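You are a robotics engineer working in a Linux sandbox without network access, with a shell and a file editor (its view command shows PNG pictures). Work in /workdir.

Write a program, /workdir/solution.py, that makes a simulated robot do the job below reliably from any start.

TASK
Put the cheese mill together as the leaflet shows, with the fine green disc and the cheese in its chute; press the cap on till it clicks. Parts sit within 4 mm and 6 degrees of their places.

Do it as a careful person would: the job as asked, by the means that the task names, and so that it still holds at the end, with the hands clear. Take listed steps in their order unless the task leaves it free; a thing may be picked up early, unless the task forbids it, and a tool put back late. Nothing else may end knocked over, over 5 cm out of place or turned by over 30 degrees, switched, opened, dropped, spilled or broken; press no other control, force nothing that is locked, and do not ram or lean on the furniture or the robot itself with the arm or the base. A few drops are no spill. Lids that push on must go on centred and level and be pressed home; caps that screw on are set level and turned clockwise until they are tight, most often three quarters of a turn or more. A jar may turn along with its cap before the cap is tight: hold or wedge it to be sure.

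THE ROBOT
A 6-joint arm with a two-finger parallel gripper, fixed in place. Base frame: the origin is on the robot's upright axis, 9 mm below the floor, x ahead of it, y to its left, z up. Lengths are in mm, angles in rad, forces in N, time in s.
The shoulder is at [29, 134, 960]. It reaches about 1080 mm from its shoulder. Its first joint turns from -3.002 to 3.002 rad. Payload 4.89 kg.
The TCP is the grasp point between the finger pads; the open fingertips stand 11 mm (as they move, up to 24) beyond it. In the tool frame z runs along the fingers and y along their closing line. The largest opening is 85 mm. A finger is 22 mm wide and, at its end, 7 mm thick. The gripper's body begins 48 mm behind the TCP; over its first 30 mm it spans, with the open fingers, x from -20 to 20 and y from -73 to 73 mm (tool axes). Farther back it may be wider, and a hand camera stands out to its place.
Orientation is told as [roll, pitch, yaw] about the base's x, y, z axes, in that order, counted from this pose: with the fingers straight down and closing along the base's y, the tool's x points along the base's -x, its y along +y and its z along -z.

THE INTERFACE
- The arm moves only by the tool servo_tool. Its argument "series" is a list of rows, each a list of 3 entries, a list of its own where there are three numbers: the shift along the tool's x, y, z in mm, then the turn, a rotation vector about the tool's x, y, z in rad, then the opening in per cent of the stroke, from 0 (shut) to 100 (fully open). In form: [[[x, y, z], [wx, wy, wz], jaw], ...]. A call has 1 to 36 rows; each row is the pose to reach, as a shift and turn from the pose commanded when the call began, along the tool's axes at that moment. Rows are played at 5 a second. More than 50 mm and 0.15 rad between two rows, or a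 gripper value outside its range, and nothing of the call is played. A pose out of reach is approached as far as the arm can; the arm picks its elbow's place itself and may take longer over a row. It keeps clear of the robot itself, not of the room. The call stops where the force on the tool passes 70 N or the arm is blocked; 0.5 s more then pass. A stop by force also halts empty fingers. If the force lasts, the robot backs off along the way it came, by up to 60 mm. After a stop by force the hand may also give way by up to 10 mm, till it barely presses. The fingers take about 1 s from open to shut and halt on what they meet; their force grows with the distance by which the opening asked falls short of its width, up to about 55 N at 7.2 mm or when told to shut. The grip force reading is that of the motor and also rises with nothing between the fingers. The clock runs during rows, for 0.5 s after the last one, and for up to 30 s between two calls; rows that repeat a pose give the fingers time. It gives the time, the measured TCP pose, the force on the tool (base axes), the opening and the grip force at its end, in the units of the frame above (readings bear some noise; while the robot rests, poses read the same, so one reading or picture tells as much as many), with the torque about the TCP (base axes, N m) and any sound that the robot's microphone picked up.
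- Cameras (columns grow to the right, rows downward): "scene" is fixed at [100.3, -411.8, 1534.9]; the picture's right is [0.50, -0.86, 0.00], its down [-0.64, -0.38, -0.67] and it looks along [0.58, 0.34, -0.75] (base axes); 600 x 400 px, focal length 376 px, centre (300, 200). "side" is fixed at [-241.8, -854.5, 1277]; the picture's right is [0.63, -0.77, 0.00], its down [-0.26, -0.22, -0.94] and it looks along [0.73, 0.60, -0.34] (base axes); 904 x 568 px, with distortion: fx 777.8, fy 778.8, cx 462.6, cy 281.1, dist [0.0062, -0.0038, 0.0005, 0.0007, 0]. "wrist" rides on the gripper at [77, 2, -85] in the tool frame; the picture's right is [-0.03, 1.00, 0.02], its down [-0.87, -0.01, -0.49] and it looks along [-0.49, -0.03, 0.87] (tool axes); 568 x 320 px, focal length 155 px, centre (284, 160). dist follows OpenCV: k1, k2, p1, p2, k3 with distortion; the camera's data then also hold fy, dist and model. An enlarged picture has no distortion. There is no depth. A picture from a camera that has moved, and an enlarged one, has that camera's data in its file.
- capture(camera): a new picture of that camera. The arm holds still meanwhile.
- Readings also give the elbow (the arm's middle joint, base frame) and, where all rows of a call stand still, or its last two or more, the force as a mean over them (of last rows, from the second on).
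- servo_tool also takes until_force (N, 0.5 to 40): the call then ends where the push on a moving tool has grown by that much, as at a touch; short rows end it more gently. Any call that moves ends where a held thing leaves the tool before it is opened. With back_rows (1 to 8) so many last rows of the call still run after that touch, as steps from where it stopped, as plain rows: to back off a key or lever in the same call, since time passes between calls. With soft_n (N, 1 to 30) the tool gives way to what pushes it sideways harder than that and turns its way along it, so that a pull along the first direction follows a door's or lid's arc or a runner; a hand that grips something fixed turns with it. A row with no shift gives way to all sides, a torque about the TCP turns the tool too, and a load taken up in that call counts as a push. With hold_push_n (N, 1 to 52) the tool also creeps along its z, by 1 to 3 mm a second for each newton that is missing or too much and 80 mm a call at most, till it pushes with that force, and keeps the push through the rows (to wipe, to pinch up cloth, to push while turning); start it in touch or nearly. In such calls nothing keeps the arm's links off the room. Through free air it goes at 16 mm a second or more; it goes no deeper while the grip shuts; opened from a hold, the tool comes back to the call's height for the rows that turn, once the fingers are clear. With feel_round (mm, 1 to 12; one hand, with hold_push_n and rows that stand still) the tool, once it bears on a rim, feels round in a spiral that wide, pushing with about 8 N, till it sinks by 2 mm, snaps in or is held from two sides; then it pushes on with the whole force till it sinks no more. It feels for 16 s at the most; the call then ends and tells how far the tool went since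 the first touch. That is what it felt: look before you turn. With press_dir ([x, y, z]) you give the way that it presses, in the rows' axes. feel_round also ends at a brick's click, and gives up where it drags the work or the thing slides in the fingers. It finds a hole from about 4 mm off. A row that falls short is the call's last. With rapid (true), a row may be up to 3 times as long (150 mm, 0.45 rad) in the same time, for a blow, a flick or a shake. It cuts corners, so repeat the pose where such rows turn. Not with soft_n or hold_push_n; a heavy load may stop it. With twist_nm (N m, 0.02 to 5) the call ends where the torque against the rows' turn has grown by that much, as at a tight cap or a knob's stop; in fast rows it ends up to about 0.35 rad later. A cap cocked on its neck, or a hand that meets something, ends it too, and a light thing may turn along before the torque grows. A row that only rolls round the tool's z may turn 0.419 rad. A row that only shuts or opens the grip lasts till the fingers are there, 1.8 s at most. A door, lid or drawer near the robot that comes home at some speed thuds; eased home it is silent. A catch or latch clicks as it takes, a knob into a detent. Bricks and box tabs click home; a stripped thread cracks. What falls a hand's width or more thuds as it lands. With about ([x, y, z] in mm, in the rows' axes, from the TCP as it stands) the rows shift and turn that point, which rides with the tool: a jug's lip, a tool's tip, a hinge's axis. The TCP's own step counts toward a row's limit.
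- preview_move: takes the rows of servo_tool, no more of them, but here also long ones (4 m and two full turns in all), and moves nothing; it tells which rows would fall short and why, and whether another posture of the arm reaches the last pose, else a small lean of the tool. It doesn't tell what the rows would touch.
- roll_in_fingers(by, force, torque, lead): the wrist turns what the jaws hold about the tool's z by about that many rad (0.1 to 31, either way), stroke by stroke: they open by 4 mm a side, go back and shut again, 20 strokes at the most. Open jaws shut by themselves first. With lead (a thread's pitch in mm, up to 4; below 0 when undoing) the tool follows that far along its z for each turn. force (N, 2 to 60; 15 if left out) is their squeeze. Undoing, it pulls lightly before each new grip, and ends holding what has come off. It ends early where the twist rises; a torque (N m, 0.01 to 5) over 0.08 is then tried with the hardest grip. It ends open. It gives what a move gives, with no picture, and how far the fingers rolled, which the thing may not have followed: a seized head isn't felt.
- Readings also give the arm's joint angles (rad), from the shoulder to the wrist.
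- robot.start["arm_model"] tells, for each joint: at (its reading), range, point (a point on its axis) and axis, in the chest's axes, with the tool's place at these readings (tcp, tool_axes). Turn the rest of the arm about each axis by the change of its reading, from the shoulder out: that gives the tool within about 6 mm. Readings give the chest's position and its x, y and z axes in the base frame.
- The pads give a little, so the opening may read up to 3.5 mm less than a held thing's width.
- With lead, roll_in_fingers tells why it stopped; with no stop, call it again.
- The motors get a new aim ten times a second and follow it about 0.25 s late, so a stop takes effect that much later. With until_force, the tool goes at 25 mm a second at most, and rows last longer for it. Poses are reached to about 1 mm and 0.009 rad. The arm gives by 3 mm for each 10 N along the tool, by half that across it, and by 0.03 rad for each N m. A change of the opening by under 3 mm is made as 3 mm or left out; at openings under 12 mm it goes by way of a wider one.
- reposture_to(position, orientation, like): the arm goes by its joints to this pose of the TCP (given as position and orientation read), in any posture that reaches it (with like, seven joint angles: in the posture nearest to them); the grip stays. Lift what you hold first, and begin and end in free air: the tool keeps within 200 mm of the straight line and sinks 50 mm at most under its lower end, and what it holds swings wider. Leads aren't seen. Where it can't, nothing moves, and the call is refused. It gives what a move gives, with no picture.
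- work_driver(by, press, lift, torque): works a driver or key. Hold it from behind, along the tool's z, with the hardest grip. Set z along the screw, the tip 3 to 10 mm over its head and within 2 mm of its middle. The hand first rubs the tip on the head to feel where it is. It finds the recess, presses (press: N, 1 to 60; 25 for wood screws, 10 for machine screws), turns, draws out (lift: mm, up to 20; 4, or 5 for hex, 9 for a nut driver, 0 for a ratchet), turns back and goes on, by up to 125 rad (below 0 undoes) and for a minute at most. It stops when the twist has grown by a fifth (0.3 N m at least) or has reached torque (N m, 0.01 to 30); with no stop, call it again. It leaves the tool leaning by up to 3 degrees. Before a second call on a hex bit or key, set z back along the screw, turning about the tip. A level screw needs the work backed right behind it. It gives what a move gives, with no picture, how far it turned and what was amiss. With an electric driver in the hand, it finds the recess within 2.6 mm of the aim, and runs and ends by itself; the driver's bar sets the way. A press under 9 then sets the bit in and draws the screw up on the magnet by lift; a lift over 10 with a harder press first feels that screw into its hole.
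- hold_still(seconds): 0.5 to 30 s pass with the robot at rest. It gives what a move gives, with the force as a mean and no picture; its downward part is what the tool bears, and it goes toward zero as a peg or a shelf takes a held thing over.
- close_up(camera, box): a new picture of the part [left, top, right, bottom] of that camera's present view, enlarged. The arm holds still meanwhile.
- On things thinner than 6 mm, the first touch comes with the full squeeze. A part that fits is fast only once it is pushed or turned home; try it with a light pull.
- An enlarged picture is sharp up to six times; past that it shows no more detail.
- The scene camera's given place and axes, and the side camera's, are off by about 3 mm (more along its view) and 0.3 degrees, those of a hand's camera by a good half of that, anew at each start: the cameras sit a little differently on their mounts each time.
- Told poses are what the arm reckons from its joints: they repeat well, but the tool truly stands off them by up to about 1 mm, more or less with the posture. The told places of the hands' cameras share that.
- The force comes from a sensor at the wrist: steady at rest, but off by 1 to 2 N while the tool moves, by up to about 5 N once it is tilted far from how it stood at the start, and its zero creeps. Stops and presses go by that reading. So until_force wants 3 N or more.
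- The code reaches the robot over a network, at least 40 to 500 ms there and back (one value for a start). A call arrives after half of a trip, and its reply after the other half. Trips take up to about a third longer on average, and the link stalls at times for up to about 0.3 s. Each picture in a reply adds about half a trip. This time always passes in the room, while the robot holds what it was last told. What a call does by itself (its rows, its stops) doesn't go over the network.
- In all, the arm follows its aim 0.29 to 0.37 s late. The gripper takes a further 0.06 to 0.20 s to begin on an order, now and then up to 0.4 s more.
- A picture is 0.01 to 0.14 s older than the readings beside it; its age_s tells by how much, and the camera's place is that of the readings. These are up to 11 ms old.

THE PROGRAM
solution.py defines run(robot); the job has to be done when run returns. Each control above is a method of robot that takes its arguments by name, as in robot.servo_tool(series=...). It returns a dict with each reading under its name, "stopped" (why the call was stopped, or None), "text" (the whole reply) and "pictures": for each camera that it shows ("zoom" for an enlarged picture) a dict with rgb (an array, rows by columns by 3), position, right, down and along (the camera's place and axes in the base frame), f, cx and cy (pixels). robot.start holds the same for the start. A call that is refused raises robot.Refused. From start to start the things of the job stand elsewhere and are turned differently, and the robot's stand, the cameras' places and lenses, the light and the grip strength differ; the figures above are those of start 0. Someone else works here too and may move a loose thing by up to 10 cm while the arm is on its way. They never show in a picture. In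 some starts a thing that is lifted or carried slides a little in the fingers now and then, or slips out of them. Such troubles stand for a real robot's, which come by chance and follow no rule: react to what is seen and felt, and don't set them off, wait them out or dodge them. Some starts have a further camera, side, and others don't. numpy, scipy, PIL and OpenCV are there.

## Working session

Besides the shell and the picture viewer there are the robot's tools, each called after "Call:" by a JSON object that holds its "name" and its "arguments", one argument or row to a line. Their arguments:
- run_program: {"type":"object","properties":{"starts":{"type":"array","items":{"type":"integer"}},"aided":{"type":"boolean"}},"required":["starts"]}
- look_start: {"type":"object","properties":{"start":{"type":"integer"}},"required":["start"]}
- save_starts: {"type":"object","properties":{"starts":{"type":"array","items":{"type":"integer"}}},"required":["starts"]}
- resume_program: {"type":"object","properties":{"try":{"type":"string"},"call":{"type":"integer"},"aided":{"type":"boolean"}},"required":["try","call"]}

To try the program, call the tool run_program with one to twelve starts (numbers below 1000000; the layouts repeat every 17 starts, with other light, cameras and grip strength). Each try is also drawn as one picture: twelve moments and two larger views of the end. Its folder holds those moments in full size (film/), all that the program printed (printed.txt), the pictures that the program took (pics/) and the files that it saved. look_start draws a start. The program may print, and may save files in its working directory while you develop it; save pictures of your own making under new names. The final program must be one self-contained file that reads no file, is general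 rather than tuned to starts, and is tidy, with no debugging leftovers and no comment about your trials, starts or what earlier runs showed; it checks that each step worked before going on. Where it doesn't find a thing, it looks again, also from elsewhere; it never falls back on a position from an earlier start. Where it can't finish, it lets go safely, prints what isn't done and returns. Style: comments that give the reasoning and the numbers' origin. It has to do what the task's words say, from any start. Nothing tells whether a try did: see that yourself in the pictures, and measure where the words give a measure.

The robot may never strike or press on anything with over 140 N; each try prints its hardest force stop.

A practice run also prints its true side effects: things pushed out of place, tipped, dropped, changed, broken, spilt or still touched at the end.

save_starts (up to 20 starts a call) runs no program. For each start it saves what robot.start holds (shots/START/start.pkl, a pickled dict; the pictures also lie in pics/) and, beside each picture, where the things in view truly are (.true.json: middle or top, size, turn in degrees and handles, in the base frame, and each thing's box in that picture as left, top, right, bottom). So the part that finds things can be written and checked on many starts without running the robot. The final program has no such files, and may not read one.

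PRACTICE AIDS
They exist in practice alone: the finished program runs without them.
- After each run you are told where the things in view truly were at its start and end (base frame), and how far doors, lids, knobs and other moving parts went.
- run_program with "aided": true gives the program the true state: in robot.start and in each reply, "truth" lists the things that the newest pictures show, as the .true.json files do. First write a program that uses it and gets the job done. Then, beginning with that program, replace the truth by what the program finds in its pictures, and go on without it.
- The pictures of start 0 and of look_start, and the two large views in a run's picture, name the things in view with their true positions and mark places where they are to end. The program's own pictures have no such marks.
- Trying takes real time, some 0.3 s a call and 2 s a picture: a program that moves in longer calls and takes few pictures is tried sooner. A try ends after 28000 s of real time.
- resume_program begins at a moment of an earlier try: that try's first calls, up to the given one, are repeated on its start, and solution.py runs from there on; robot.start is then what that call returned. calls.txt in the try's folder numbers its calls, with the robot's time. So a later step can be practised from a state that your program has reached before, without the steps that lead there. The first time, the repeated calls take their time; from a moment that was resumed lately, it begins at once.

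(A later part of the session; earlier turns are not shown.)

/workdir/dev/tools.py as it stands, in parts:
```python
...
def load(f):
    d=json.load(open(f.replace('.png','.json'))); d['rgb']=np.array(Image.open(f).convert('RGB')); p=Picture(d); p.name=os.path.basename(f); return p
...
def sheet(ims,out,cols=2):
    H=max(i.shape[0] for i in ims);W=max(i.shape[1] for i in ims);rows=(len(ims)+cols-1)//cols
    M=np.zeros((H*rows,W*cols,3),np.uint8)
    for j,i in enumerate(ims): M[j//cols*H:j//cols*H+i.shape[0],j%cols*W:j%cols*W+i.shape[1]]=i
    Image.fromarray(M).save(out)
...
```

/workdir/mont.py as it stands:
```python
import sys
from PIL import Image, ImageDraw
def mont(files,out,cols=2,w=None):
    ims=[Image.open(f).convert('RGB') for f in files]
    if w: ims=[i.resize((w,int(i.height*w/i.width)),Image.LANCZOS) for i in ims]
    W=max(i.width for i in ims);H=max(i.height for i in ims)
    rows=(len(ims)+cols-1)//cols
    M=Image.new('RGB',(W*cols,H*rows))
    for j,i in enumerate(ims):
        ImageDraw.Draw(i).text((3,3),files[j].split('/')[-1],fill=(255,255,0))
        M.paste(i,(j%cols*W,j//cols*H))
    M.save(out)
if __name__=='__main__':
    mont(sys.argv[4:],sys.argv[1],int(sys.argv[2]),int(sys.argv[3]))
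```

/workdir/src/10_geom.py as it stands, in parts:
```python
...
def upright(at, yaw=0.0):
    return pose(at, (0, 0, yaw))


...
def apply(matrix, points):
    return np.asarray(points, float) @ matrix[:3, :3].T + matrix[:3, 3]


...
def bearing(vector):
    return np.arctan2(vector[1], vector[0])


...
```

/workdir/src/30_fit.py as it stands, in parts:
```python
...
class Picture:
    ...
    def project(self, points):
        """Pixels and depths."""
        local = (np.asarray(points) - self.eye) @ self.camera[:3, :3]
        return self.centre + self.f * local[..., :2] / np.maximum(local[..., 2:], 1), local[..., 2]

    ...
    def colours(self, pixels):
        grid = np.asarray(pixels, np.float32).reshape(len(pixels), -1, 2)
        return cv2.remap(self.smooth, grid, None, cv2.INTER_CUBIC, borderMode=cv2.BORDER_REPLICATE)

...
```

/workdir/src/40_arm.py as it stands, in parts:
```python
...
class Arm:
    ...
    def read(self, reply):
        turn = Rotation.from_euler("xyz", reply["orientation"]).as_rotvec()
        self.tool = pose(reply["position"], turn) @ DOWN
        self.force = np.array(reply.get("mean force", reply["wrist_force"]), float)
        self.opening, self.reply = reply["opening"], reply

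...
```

```bash
cd /workdir && cat src/40_arm.py src/50_eyes.py dev/build.sh dev/tools.py dev/collect.py dev/t4.py
```

```text
# ----------------------------------------------------------------------------------------------
# The arm and its hand
# ----------------------------------------------------------------------------------------------

DOWN = np.diag([-1.0, 1.0, -1.0, 1.0])     # the tool at orientation [0, 0, 0]
STROKE = 85.0


def tip_length(opening):
    """How far the fingertips stand beyond the TCP: they swing from 11 mm open to 24 mm shut."""
    return 24 - 13 * (max(opening - 10, 0) / 75) ** 2


def hand_shape(opening):
    """What of the hand stands in its camera's way: the two pads and all that lies behind them."""
    tip = tip_length(opening)
    pads = [Block(tip - 38, tip + 0.5, (11.6, 4.6), at=(0, side * (opening / 2 + 4))) for side in (-1, 1)]
    return Shape(5, Block(-200, tip - 37, (21, 75)), *pads)


def lean_of(tool):
    """The rotation vector that takes straight down into the fingers' direction."""
    axis = np.cross(-UP, tool[:3, 2])
    return axis * np.arctan2(length(axis), -tool[2, 2]) / max(length(axis), 1e-9)


def facing(tool):
    """The tool's yaw: the way from its camera to its fingers."""
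    return yaw_of(tool @ DOWN)


class Arm:
    def __init__(self, robot):
        self.robot = robot
        self.read(robot.start)
        self.jaw = min(self.opening, STROKE)
        model = robot.start["arm_model"]
        point, across = np.array(model["point"]), np.array(model["axis"][1])
        self.pivot = point[0] + robot.start["chest position"]
        self.offset = (point[6] - point[0]) @ across
        self.links = sum(length(np.cross(point[b] - point[a], across)) for a, b in ((1, 3), (3, 4)))
        self.wrist_link, self.hand_link = length(point[6] - point[5]), length(model["tcp"] - point[6])

    def read(self, reply):
        turn = Rotation.from_euler("xyz", reply["orientation"]).as_rotvec()
        self.tool = pose(reply["position"], turn) @ DOWN
        self.force = np.array(reply.get("mean force", reply["wrist_force"]), float)
        self.opening, self.reply = reply["opening"], reply

    def azimuth(self, point):
        """The first joint's angle with the wrist over a point."""
        out = (np.asarray(point) - self.pivot)[:2]
        return bearing(out) - np.arcsin(min(1, self.offset / length(out)))

    def reaches(self, tool):
        """Whether a pose leaves the elbow bent and the wrist clear of its stops and of dead centre."""
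        wrist = apply(tool, (0, 0, -self.hand_link))
        ahead = heading(self.azimuth(wrist))
        link = np.cross(tool[:3, 2], np.cross(UP, ahead))
        out = wrist - self.wrist_link * link / max(length(link), 1e-9) - self.pivot
        roll = np.arctan2(link @ tool[:3, 1], -link @ tool[:3, 0])
        return 160 < np.hypot(out @ ahead, out[2]) < self.links - 15 and abs(roll) < 2.8 and length(link) > 0.5

    def between(self, start, goal, step):
        """Poses along a straight line, rolling the way that keeps the wrist off its stop."""
        yaws = [self.azimuth(t[:3, 3]) + wrap(facing(t) - self.azimuth(t[:3, 3])) for t in (start, goal)]
        a, b = (np.r_[t[:3, 3], lean_of(t), yaw] for t, yaw in zip((start, goal), yaws))
        count = int(max(length(b[:3] - a[:3]) / step, length(b[3:] - a[3:]) / 0.11)) + 1
        return [pose(v[:3], v[3:6]) @ spin(v[6]) @ DOWN for v in np.linspace(a, b, count + 1)[1:]]

    def play(self, rows, **options):
        jaw = float(np.clip(100 * self.jaw / STROKE, 0, 100))
        series = [[row[:3, 3].tolist(), turn_of(row).tolist(), jaw] for row in rows]
        self.read(self.robot.servo_tool(series=series, **options))

    def move(self, *goals, step=40.0, rest=1, **options):
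        """Go through the goals; false if something stopped the tool on the way."""
        path = [self.tool]
        for goal in goals:
            path += self.between(path[-1], goal, step)
        while len(path) > 1:
            # A call takes 36 rows, and its rotation vectors step evenly only up to about 2 rad.
            rows = [inv(path[0]) @ p for p in path[1:37 - rest]]
            rows = rows[:next((i for i, row in enumerate(rows) if length(turn_of(row)) > 2), None)]
            path = path[len(rows):]
            self.play(rows + rows[-1:] * (rest if len(path) == 1 else 0), **options)
            if self.reply["stopped"]:
                return False
        return True

    def set_jaw(self, opening):
        self.jaw = opening
        self.play([np.eye(4)] * 3)


class Eyes:
    """The hand's camera, with what is learnt about how it truly sits on its bracket."""

    def __init__(self, robot, arm):
        self.robot, self.arm = robot, arm
        self.whole = Picture(robot.start["pictures"]["wrist"])
        self.bracket = inv(arm.tool) @ self.whole.told
        self.correction = np.eye(4)

    def zoom(self, box):
        picture = Picture(self.robot.close_up(camera="wrist", box=[int(v) for v in box])["pictures"]["zoom"])
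        picture.camera = picture.told @ self.correction
        picture.tool = picture.told @ inv(self.bracket)
        picture.screens = [(hand_shape(self.arm.opening), picture.tool)]
        return picture

    def snap(self, points, margin):
        """An enlarged picture that holds the points with a margin in mm."""
        self.whole.camera = self.arm.tool @ self.bracket @ self.correction
        pixels, depth = self.whole.project(np.atleast_2d(points))
        size, pad = self.whole.size, margin * self.whole.f / np.maximum(depth, 30)[:, None]
        low, high = np.clip((pixels - pad).min(0), 0, size), np.clip((pixels + pad).max(0), 0, size)
        half = size / 2 * np.clip(((high - low) / size).max(), 1 / 6, 1)
        middle = np.clip((low + high) / 2, half, size - half)
        return self.zoom([*(middle - half), *(middle + half)])

    def view(self, point, yaw, distance, lean=(0, 0, 0), slant=0.14):
        """The tool's pose that shows a point from a distance, slant off the fingers' direction."""
        tool = pose(turn=lean) @ spin(yaw) @ DOWN
        seen = self.bracket[:3, 3] + distance * np.array([-np.sin(slant), 0, np.cos(slant)])
        return shift(*(point - apply(tool, seen))) @ tool


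#!/bin/bash
cd /workdir; cat src/*.py "$@" > solution.py; python3 -m py_compile solution.py
import json,glob,os,sys,time
from PIL import Image
for _f in sorted(glob.glob('/workdir/src/*.py')): exec(compile(open(_f).read(),_f,'exec'))
np.set_printoptions(suppress=True,linewidth=200,precision=3)
def load(f):
    d=json.load(open(f.replace('.png','.json'))); d['rgb']=np.array(Image.open(f).convert('RGB')); p=Picture(d); p.name=os.path.basename(f); return p
def draw(p,items,k=2,screens=()):
    im=cv2.resize(np.clip(p.rgb,0,255).astype(np.uint8),None,fx=k,fy=k,interpolation=cv2.INTER_CUBIC)
    for sh,at in items:
        _,px,_=p.outline(sh,at,screens)
        for u in (px+.5)*k-.5: cv2.circle(im,(int(round(u[0])),int(round(u[1]))),1,(0,255,0) if sh not in(DISC,HOUSING) else (255,0,255),-1)
    return im
def sheet(ims,out,cols=2):
    H=max(i.shape[0] for i in ims);W=max(i.shape[1] for i in ims);rows=(len(ims)+cols-1)//cols
    M=np.zeros((H*rows,W*cols,3),np.uint8)
    for j,i in enumerate(ims): M[j//cols*H:j//cols*H+i.shape[0],j%cols*W:j%cols*W+i.shape[1]]=i
    Image.fromarray(M).save(out)
def edge_report(shape,obs,screens=(),reach=7,minn=12):
    """obs: list of (picture, pose). For each edge: radial and height correction."""
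    acc={}
    for p,at in obs:
        eye=apply(inv(at),p.eye)
        for si,(s,into) in enumerate(zip(shape.solids,shape.into)):
            names=s.edge_names
            for nm in names:
                s.edge_names=nm
                for e in s.edges(apply(into,eye),0.7):
                    F=at@s.frame
                    P=apply(F,e[:,:3]); T=e[:,3:6]@F[:3,:3].T; O=(e[:,6:]*[1,1,0])@F[:3,:3].T*(-1 if nm in 'BT' else 1)
                    ok=p.shows(P,[(shape,at),*screens])&(shape.distance(apply(s.frame,e[:,:3]+.3*e[:,6:]))>0)
                    if ok.sum()<2: continue
                    P,T,O=P[ok],T[ok],O[ok]; u=p.project(P)[0]; al=p.project(P+.1*T)[0]-u; n=al[:,::-1]*(1,-1); n/=length(n)[:,None]
                    J=np.c_[((p.project(P+.1*O)[0]-u)*n).sum(1),((p.project(P+.1*at[:3,2])[0]-u)*n).sum(1)]*10
                    c,pl=p.edges_across(u,n,reach)
                    key=(type(s).__name__,s.z,tuple(float(x) for x in (s.radius if isinstance(s,Round) else s.half)),float(np.max(s.bore)),nm)
                    acc.setdefault(key,[]).append((J,c,pl))
            s.edge_names=names
    for key,v in acc.items():
        J,c,pl=(np.vstack(x) for x in zip(*v)); d=np.zeros(2)
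        if len(J)<minn: continue
        for w in [4,4,3,3,2,2,1.5,1.5,1,1,1]:
            L=c*np.exp(-.5*((pl-(J@d)[:,None])/w)**2); b=L.argmax(1); i=np.arange(len(J)); W=J.T*L[i,b]
            N=W@J+np.eye(2)*.5; d=np.linalg.solve(N,W@pl[i,b])
        print('  ',*key,'n',len(J),'dr %.2f dz %.2f'%tuple(d),'+-%.2f'%np.sqrt(np.linalg.inv(N)[1,1]),'q %.2f'%L[i,b].mean())
def param_fit(make,par,groups,mount_slack=None,widths=(6,5,4,3,3,2,2,1.5,1.2,1,1,.8,.8),psig=1.5):
    """groups: list of [pictures, pose, slack, screens]; the mount is refined for those with 568 px pictures."""
    names=list(par); th=np.array([par[k] for k in names],float)+np.random.rand(len(names))*.02; n=len(th); N=n+6+6*len(groups)
    sig=np.r_[[psig]*n,mount_slack or [0]*6,np.concatenate([g[2] for g in groups])]; K=np.diag(1/np.maximum(sig,1e-6)**2); tot=np.zeros(N); M=np.eye(4)
    for w in widths:
        sh=make(**dict(zip(names,th))); sh.step*=.5
        ds=[make(**dict(zip(names,th+1e-6*np.eye(n)[i]))) for i in range(n)]
        for d in ds: d.step*=.5
        R,C,PL=[],[],[]
        for gi,(ps,at,_,scr) in enumerate(groups):
            for p in ps:
                eye=apply(inv(at),p.eye); P0,T=sh.edges(eye); dP=np.array([(d.edges(eye)[0]-P0)*1e6@at[:3,:3].T for d in ds])
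                P=apply(at,P0); T=T@at[:3,:3].T; u,dep=p.project(P); al=(p.project(P+.1*T)[0]-u)*10
                ok=p.shows(P,[(sh,at),*scr])&(length(al)*dep>.2*p.f); P,u,al,dep,dP=P[ok],u[ok],al[ok],dep[ok],dP[:,ok]
                if len(P)<3: continue
                nn=al[:,::-1]*(1,-1); nn/=length(nn)[:,None]
                pu=np.c_[nn*p.f,-(nn*(u-p.centre)).sum(1)]@p.camera[:3,:3].T/dep[:,None]
                r=np.zeros((len(P),N)); r[:,:n]=(dP*pu).sum(2).T
                if p.size[0]==568: r[:,n:n+6]=-twist_rows(P,pu,p.camera)
                r[:,n+6+6*gi:n+12+6*gi]=twist_rows(P,pu,shift(*at[:3,3]))
                c,pl=p.edges_across(u,nn,int(3*w+1)); R.append(r);C.append(c);PL.append(pl)
        R,C,PL=map(np.vstack,(R,C,PL)); d=np.zeros(N); i=np.arange(len(R))
        for _ in range(8):
            L=C*np.exp(-.5*((PL-(R@d)[:,None])/w)**2); b=L.argmax(1); W=R.T*L[i,b]/(1.5*w)**2; H=W@R+K; d=np.linalg.solve(H,W@PL[i,b]-K@tot)
        tot+=d; th+=d[:n]; m=pose(d[n:n+3],d[n+3:n+6]); M=M@m; done=set()
        for gi,g in enumerate(groups):
            e=d[n+6+6*gi:n+12+6*gi]; F=shift(*g[1][:3,3]); g[1]=F@pose(e[:3],e[3:])@inv(F)@g[1]
            for p in g[0]:
                if p.size[0]==568 and id(p) not in done: p.camera=p.camera@m; done.add(id(p))
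    sd=np.sqrt(np.diag(np.linalg.inv(H)))
    print(' '.join('%s=%.2f(%.2f)'%x for x in zip(names,th,sd)),'q %.2f'%L[i,b].mean())
    print('    ',*[str(g[1][:3,3])+' %.1f'%np.degrees(yaw_of(g[1])) for g in groups],M[:3,3] if mount_slack else '',turn_of(M) if mount_slack else '')
    return make(**dict(zip(names,th))),M
import pickle
def unpack(r):
    t=r['told']; p=Picture(dict(rgb=r['rgb'],f=r['f'],cx=r['centre'][0]+.5,cy=r['centre'][1]+.5,position=t[:3,3],right=t[:3,0],down=t[:3,1],along=t[:3,2])); p.tag=r['tag']; p.opening=r['opening']; p.read_tool=r['tool']; return p
def recs(d):
    R=pickle.load(open(d+'/rec.pkl','rb')); ps=[unpack(r) for r in R['rec']]
    for p in ps: p.tool=p.told@inv(R['bracket']); p.screens=[(hand_shape(p.opening),p.tool)]
    return ps,R
import pickle
def run(robot):
    arm=Arm(robot); eyes=Eyes(robot,arm); rec=[]
    def keep(tag,p): rec.append(dict(tag=tag,rgb=p.rgb.astype(np.uint8),told=p.told,f=p.f,centre=p.centre,tool=arm.tool,opening=arm.opening))
    sc=Picture(robot.start['pictures']['scene']); c=sc.on_level(sc.centre,750)
    T={t['name']:t for t in robot.start['truth']}
    arm.move(shift(z=1090-arm.tool[2,3])@arm.tool)
    for q,ys in ((c,(0,1.57)),(T['fine shredding disc']['centre'],(1.57,0))):
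        for y in ys:
            arm.move(upright((q[0],q[1],1100),arm.azimuth(q)+y)@DOWN,rest=2); keep('survey',eyes.zoom([130,0,438,173])); T.update({t['name']:t for t in arm.reply['truth']})
    b=np.array(T['cheese mill base']['centre']); ring=np.array([b+88*heading(a) for a in np.arange(12)*np.pi/6]); az=arm.azimuth(b)
    arm.move(eyes.view(b,az,400),rest=2); keep('cal',eyes.snap(ring,15))
    for o in (85,40,14):
        arm.set_jaw(o); keep('fing',eyes.snap(apply(arm.tool,[(x,s*(o/2+8),tip_length(o)-z) for x in(-11,11) for s in(-1,1) for z in(0,38)]),6))
    arm.set_jaw(85)
    for y,l,d in [(-1.5,0,230),(-1.5,.45,230),(0,.5,230),(0,0,230),(0,-.25,230),(1.5,0,230),(1.5,.45,230),(1.5,-.4,230)]:
        arm.move(eyes.view(b,az+y,d,-l*heading(az+y+np.pi/2)),rest=2); keep('cal',eyes.snap(ring,12))
    pickle.dump(dict(rec=rec,truth=T,legs=[t for t in robot.start['truth'] if t['name']=='mill leg'],bracket=eyes.bracket),open('rec.pkl','wb'))
exec(open('/workdir/dev/tools.py').read())
Ms=pickle.load(open('/workdir/dev/Ms.pkl','rb'))
op=Plan.peaks; vals=[]
def pk(self,r,*a,**k):
    vals.clear()
    for c in op(self,r,*a,**k): vals.append(r[c]); yield c
Plan.peaks=pk
K={'cheese mill base':('white',41,47,88,24),'mill housing':('teal',48,57,58,14),'mill lid':('white',15,52,58,4),'catch cup':('white',20,44,48,46),'fine shredding disc':('green',0,10,50,12),'cheese cube':('yellow',0,10,14,16),'cheese pusher':('dark',0,14,20,27),'spindle cap':('red',0,9,12,12),'parts block':None}
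res={k:[] for k in K}
for d,M in Ms.items():
    ps,R=recs(d); T=R['truth']; b=T['cheese mill base']; z=b['foot_top_z'][0]
    T['parts block']=R['legs'][2]
    for p in ps: p.camera=p.told@M
    p=[p for p in ps if p.tag=='cal'][0]
    ring=lambda r,h: np.median(tint(np.log(p.colours(p.project(np.array([(*b['centre'][:2],z+h)+r*heading(a) for a in np.arange(60)*.105]))[0])[:,0]+20)),0)
    tints=(ring(105,0),ring(55,20))
    for name,k in K.items():
        t=T[name]; c=upright(t['centre'],np.radians(t['yaw']))@shift(0,-12 if name in('mill housing','mill lid') else 0); o=[]
        for p in ps[:5:2]:
            t0=time.time(); pl=Plan(p,z+(k[4] if k else 22)); cs=pl.blobs(*k[:4],None if 'base' in name else tints) if k else pl.bars(125,25,tints)
            o.append(('V' if p.shows(c[None,:3,3])[0] else '')+','.join(('*' if apart(x,c)<15 else '')+'%d'%(100*v) for x,v in zip(cs,vals)))
        res[name].append('/'.join(o))
for k,v in res.items(): print(k[-7:],'  '.join(v))
print(time.time()-t0)
```

View /workdir/start0/pics/000_scene.png

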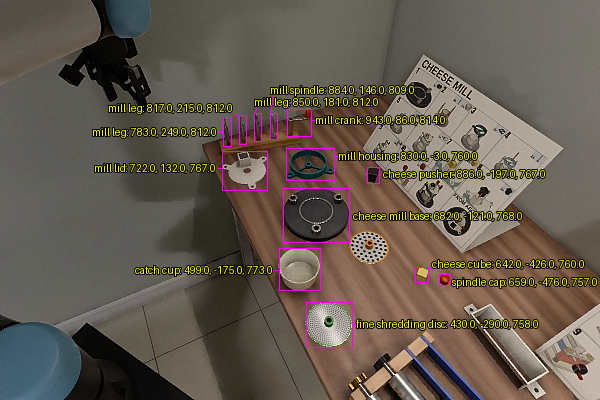

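```bash
cd /workdir && ls runs/004_start0 runs/004_start0/pics | head -80; ls pics; cat shots/0/pics/*scene.true.json | python3 -c "
import json,sys
d=json.load(sys.stdin)
for t in (d if isinstance(d,list) else d.get('things',d)): print(t)
"; cat dev/t5.py
```

```text
runs/004_start0:
calls.txt
film
film.png
log.txt
pics
printed.txt
solution.py

runs/004_start0/pics:
000_scene.json
000_scene.png
000_side.json
000_side.png
000_wrist.json
000_wrist.png
005_zoom.json
005_zoom.png
007_zoom.json
007_zoom.png
010_zoom.json
010_zoom.png
012_zoom.json
012_zoom.png
017_zoom.json
017_zoom.png
020_zoom.json
020_zoom.png
022_zoom.json
022_zoom.png
027_zoom.json
027_zoom.png
030_zoom.json
030_zoom.png
032_zoom.json
032_zoom.png
037_zoom.json
037_zoom.png
040_zoom.json
040_zoom.png
045_zoom.json
045_zoom.png
047_zoom.json
047_zoom.png
052_zoom.json
052_zoom.png
055_zoom.json
055_zoom.png
059_zoom.json
059_zoom.png
062_zoom.json
062_zoom.png
067_zoom.json
067_zoom.png
070_zoom.json
070_zoom.png
074_zoom.json
074_zoom.png
076_zoom.json
076_zoom.png
079_zoom.json
079_zoom.png
081_zoom.json
081_zoom.png
084_zoom.json
084_zoom.png
086_zoom.json
086_zoom.png
090_wrist.json
090_wrist.png
092_wrist.json
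092_wrist.png
094_wrist.json
094_wrist.png
097_wrist.json
097_wrist.png
099_wrist.json
099_wrist.png
a.png
b.png
m0.png
m1.png
{'name': 'cheese mill base', 'centre': [682.0, -121.0, 768.0], 'size': [176.0, 176.0, 38.0], 'yaw': -119.0, 'tilt': 0, 'foot_top_z': [749.0, 787.0], 'box': [283, 188, 349, 242]}
{'name': 'mill leg', 'centre': [783.0, 249.0, 812.0], 'size': [14.0, 14.0, 119.0], 'yaw': 174.0, 'tilt': 0, 'foot_top_z': [753.0, 872.0], 'box': [223, 117, 231, 146]}
{'name': 'mill leg', 'centre': [817.0, 215.0, 812.0], 'size': [14.0, 14.0, 119.0], 'yaw': -95.0, 'tilt': 0, 'foot_top_z': [753.0, 872.0], 'box': [239, 115, 246, 144]}
{'name': 'mill leg', 'centre': [850.0, 181.0, 812.0], 'size': [14.0, 14.0, 119.0], 'yaw': 127.0, 'tilt': 0, 'foot_top_z': [753.0, 872.0], 'box': [254, 113, 261, 141]}
{'name': 'catch cup', 'centre': [499.0, -175.0, 773.0], 'size': [94.0, 92.0, 48.0], 'yaw': -124.0, 'tilt': 0, 'foot_top_z': [749.0, 797.0], 'box': [279, 248, 320, 290]}
{'name': 'mill housing', 'centre': [830.0, -3.0, 760.0], 'size': [139.0, 136.0, 22.0], 'yaw': 68.0, 'tilt': 0, 'foot_top_z': [749.0, 771.0], 'box': [286, 148, 334, 180]}
{'name': 'mill spindle', 'centre': [884.0, 146.0, 809.0], 'size': [22.0, 22.0, 108.0], 'yaw': 166.0, 'tilt': 0, 'foot_top_z': [755.0, 863.0], 'box': [270, 113, 277, 139]}
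{'name': 'fine shredding disc', 'centre': [430.0, -290.0, 758.0], 'size': [100.0, 100.0, 18.0], 'yaw': -105.0, 'tilt': 0, 'foot_top_z': [749.0, 767.0], 'box': [306, 302, 352, 347]}
{'name': 'mill lid', 'centre': [722.0, 132.0, 767.0], 'size': [140.0, 136.0, 36.0], 'yaw': 138.0, 'tilt': 0, 'foot_top_z': [749.0, 785.0], 'box': [222, 151, 267, 190]}
{'name': 'cheese cube', 'centre': [642.0, -426.0, 760.0], 'size': [22.0, 22.0, 22.0], 'yaw': 2.0, 'tilt': 0, 'foot_top_z': [749.0, 771.0], 'box': [415, 267, 428, 282]}
{'name': 'cheese pusher', 'centre': [886.0, -197.0, 767.0], 'size': [30.0, 30.0, 36.0], 'yaw': -167.0, 'tilt': 0, 'foot_top_z': [749.0, 785.0], 'box': [367, 167, 379, 183]}
{'name': 'mill crank', 'centre': [943.0, 86.0, 814.0], 'size': [74.0, 20.0, 88.0], 'yaw': -46.0, 'tilt': 4, 'foot_top_z': [767.0, 860.0], 'box': [287, 109, 311, 136]}
{'name': 'spindle cap', 'centre': [659.0, -476.0, 757.0], 'size': [22.0, 22.0, 17.0], 'yaw': 63.0, 'tilt': 0, 'foot_top_z': [749.0, 766.0], 'box': [439, 274, 450, 285]}
exec(open('/workdir/dev/tools.py').read())
Ms=pickle.load(open('/workdir/dev/Ms.pkl','rb')); ims=[]
for j,(d,M) in list(enumerate(Ms.items()))[4:]:
    ps,R=recs(d); T=R['truth']; b=T['cheese mill base']; z=b['foot_top_z'][0]
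    for p in ps: p.camera=p.told@M
    p=[p for p in ps if p.tag=='cal'][0]
    ring=lambda r,h: np.median(tint(np.log(p.colours(p.project(np.array([(*b['centre'][:2],z+h)+r*heading(a) for a in np.arange(60)*.105]))[0])[:,0]+20)),0)
    tints=(ring(105,0),ring(55,20)); pl=Plan(ps[0],z+22); im=np.clip(np.exp(pl.logs)-20,0,255).astype(np.uint8)
    for cs,col in ((pl.blobs('dark',0,14,20,tints),(0,255,0)),(pl.blobs('yellow',0,10,14,tints),(0,0,255)),(pl.bars(125,25,tints),(255,0,255))):
        for c in cs: cv2.circle(im,tuple(int(v) for v in (c[:2,3]-pl.points[0,0,:2])/CELL),8,col)
    ims.append(im)
sheet(ims,'pics/a.png',2)
```

View /workdir/pics/m0.png

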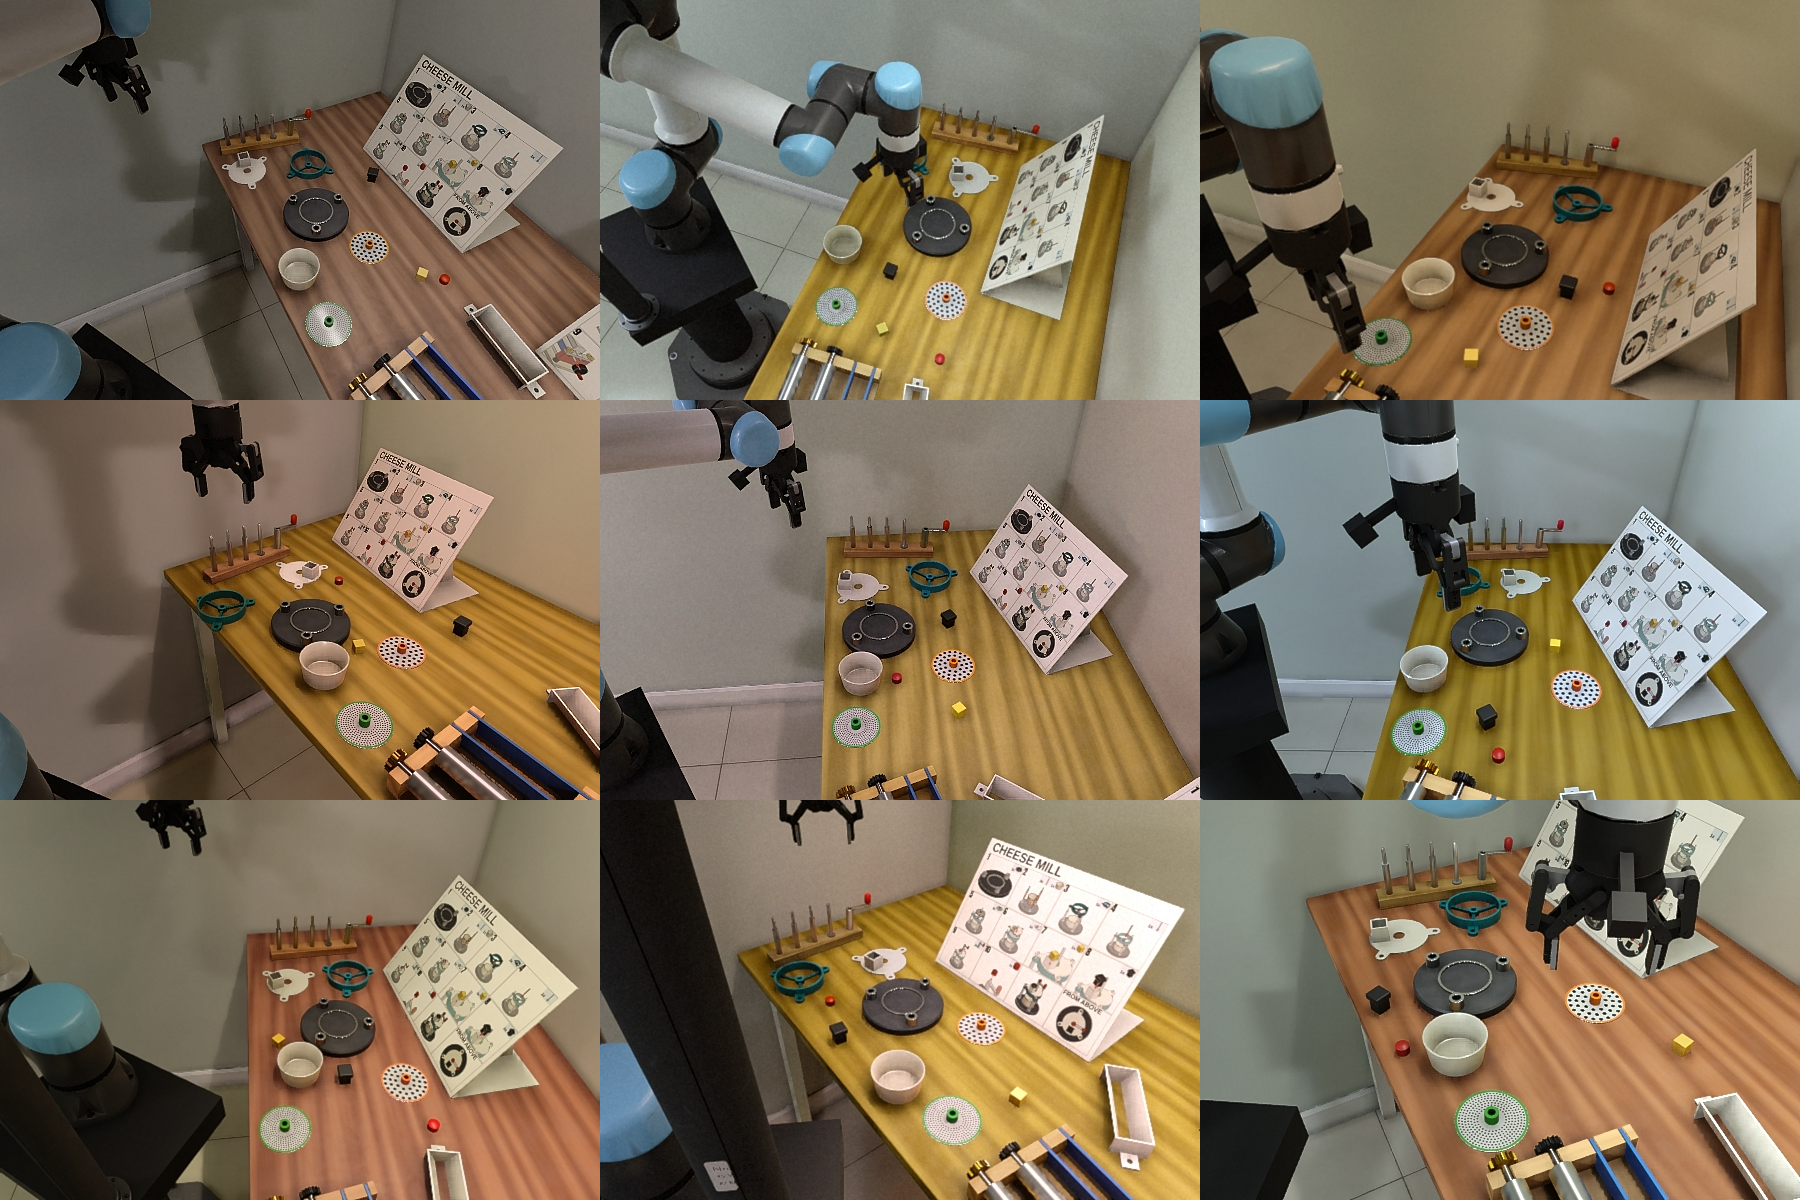

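```bash
cd /workdir && python3 mont.py pics/a.png 4 400 runs/004_start0/pics/{005,010,012,020,022,030,032,040,045,052,055,062,067,070,076,081}_zoom.png runs/004_start0/pics/{090,094,097,099}_wrist.png; python3 -c "
import pickle
s=pickle.load(open('shots/0/start.pkl','rb'))
print(s['arm_model']); print(s['text'][:1500])"
```

```text
{'at': [0.22759, -0.01466, 0.0, 1.71514, 1.70065, 1.57097, 0.22672], 'range': [[-2.96706, 2.96706], [-1.65806, 1.95477], [0.0, 0.0], [0.03491, 2.86234], [-1.15192, 4.76475], [-2.96706, 2.96706], [-3.05433, 3.05433]], 'point': [[60.0, 0.0, 0.0], [28.9, 134.4, 0.0], [28.9, 134.4, 0.0], [52.4, 5.4, 425.0], [431.0, 93.1, 374.3], [402.4, 216.9, 374.3], [499.8, 239.4, 274.3]], 'axis': [[0.0, 0.0, 1.0], [-0.2257, 0.9742, 0.0], [0.0, 0.0, 0.0], [-0.2257, 0.9742, 0.0], [0.2257, -0.9742, 0.0], [-0.9742, -0.2257, -0.0002], [0.0002, -0.0001, -1.0]], 'slides': [False, False, False, False, False, False, False], 'tcp': [499.8, 239.4, 132.3], 'tool_axes': [[-1.0, -0.001, -0.0002], [-0.001, 1.0, -0.0001], [0.0002, -0.0001, -1.0]]}
time: 0.0
position: [499.9, 239.5, 1092.2]
orientation: [0.0, 0.0, 0.002]
wrist_force: [0.0, 0.0, 0.0]
ft_torque: [0.0, 0.0, 0.0]
opening: 85.1
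finger_force: 0.1
joint angles: [0.227, -0.014, 0.0, 1.716, 1.7, 1.571, 0.227]
elbow: [52.1, 5.0, 1384.8]
chest position: [0.0, 0.1, 960.0]
chest axes: [[1.0, 0.0, 0.0], [0.0, 1.0, 0.0], [0.0, 0.0, 1.0]]
```

View /workdir/pics/a.png

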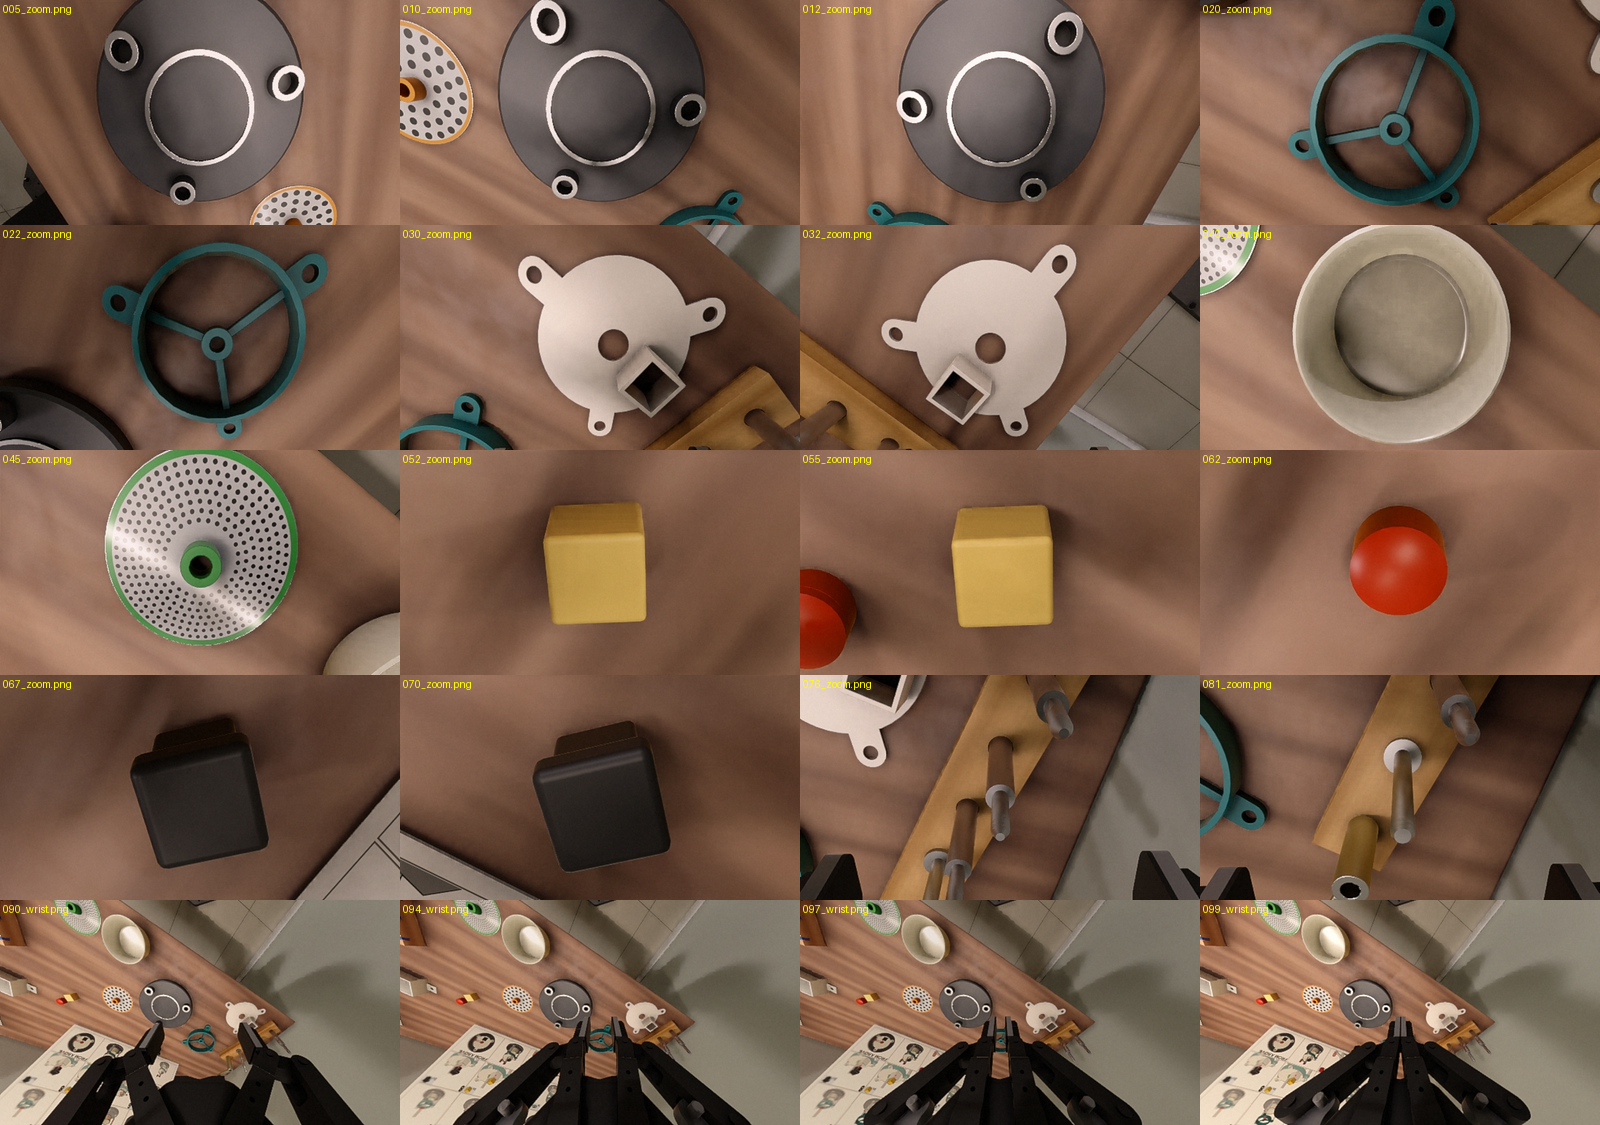

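```bash
cd /workdir && cat > dev/t6.py <<'E'
exec(open('/workdir/dev/tools.py').read())
ims=[]
for s in range(17):
    p=load(glob.glob('shots/%d/pics/*scene.png'%s)[0]); T=json.load(open(glob.glob('shots/%d/pics/*scene.true.json'%s)[0]))
    T=T if isinstance(T,list) else T['things']
    L=[t for t in T if t['name']=='mill leg']
    if len(L)<3: continue
    a,b=np.array(L[0]['centre']),np.array(L[2]['centre']); z=L[0]['foot_top_z'][0]-4
    F=upright((b[0],b[1],0),bearing(b-a))
    row=[]
    for zz,xs in ((9,np.arange(-1100,-300,8)),(z,np.arange(-220,220,2))):
        x,y=np.meshgrid(xs,np.arange(240,-60,-2)); P=apply(F,np.dstack([x,y,0*x+zz])); im=np.clip(p.colours(p.project(P)[0])*1.3,0,255).astype(np.uint8)
        for yy in (0,50,100,150,200): im[(240-yy)//2,::6]=(0,255,0)
        row.append(im)
    im=np.hstack(row); cv2.putText(im,str(s),(2,14),0,.5,(255,255,0)); ims.append(im)
sheet(ims,'pics/a.png',4)
E
python3 dev/t6.py
```

```text
(no output)
```

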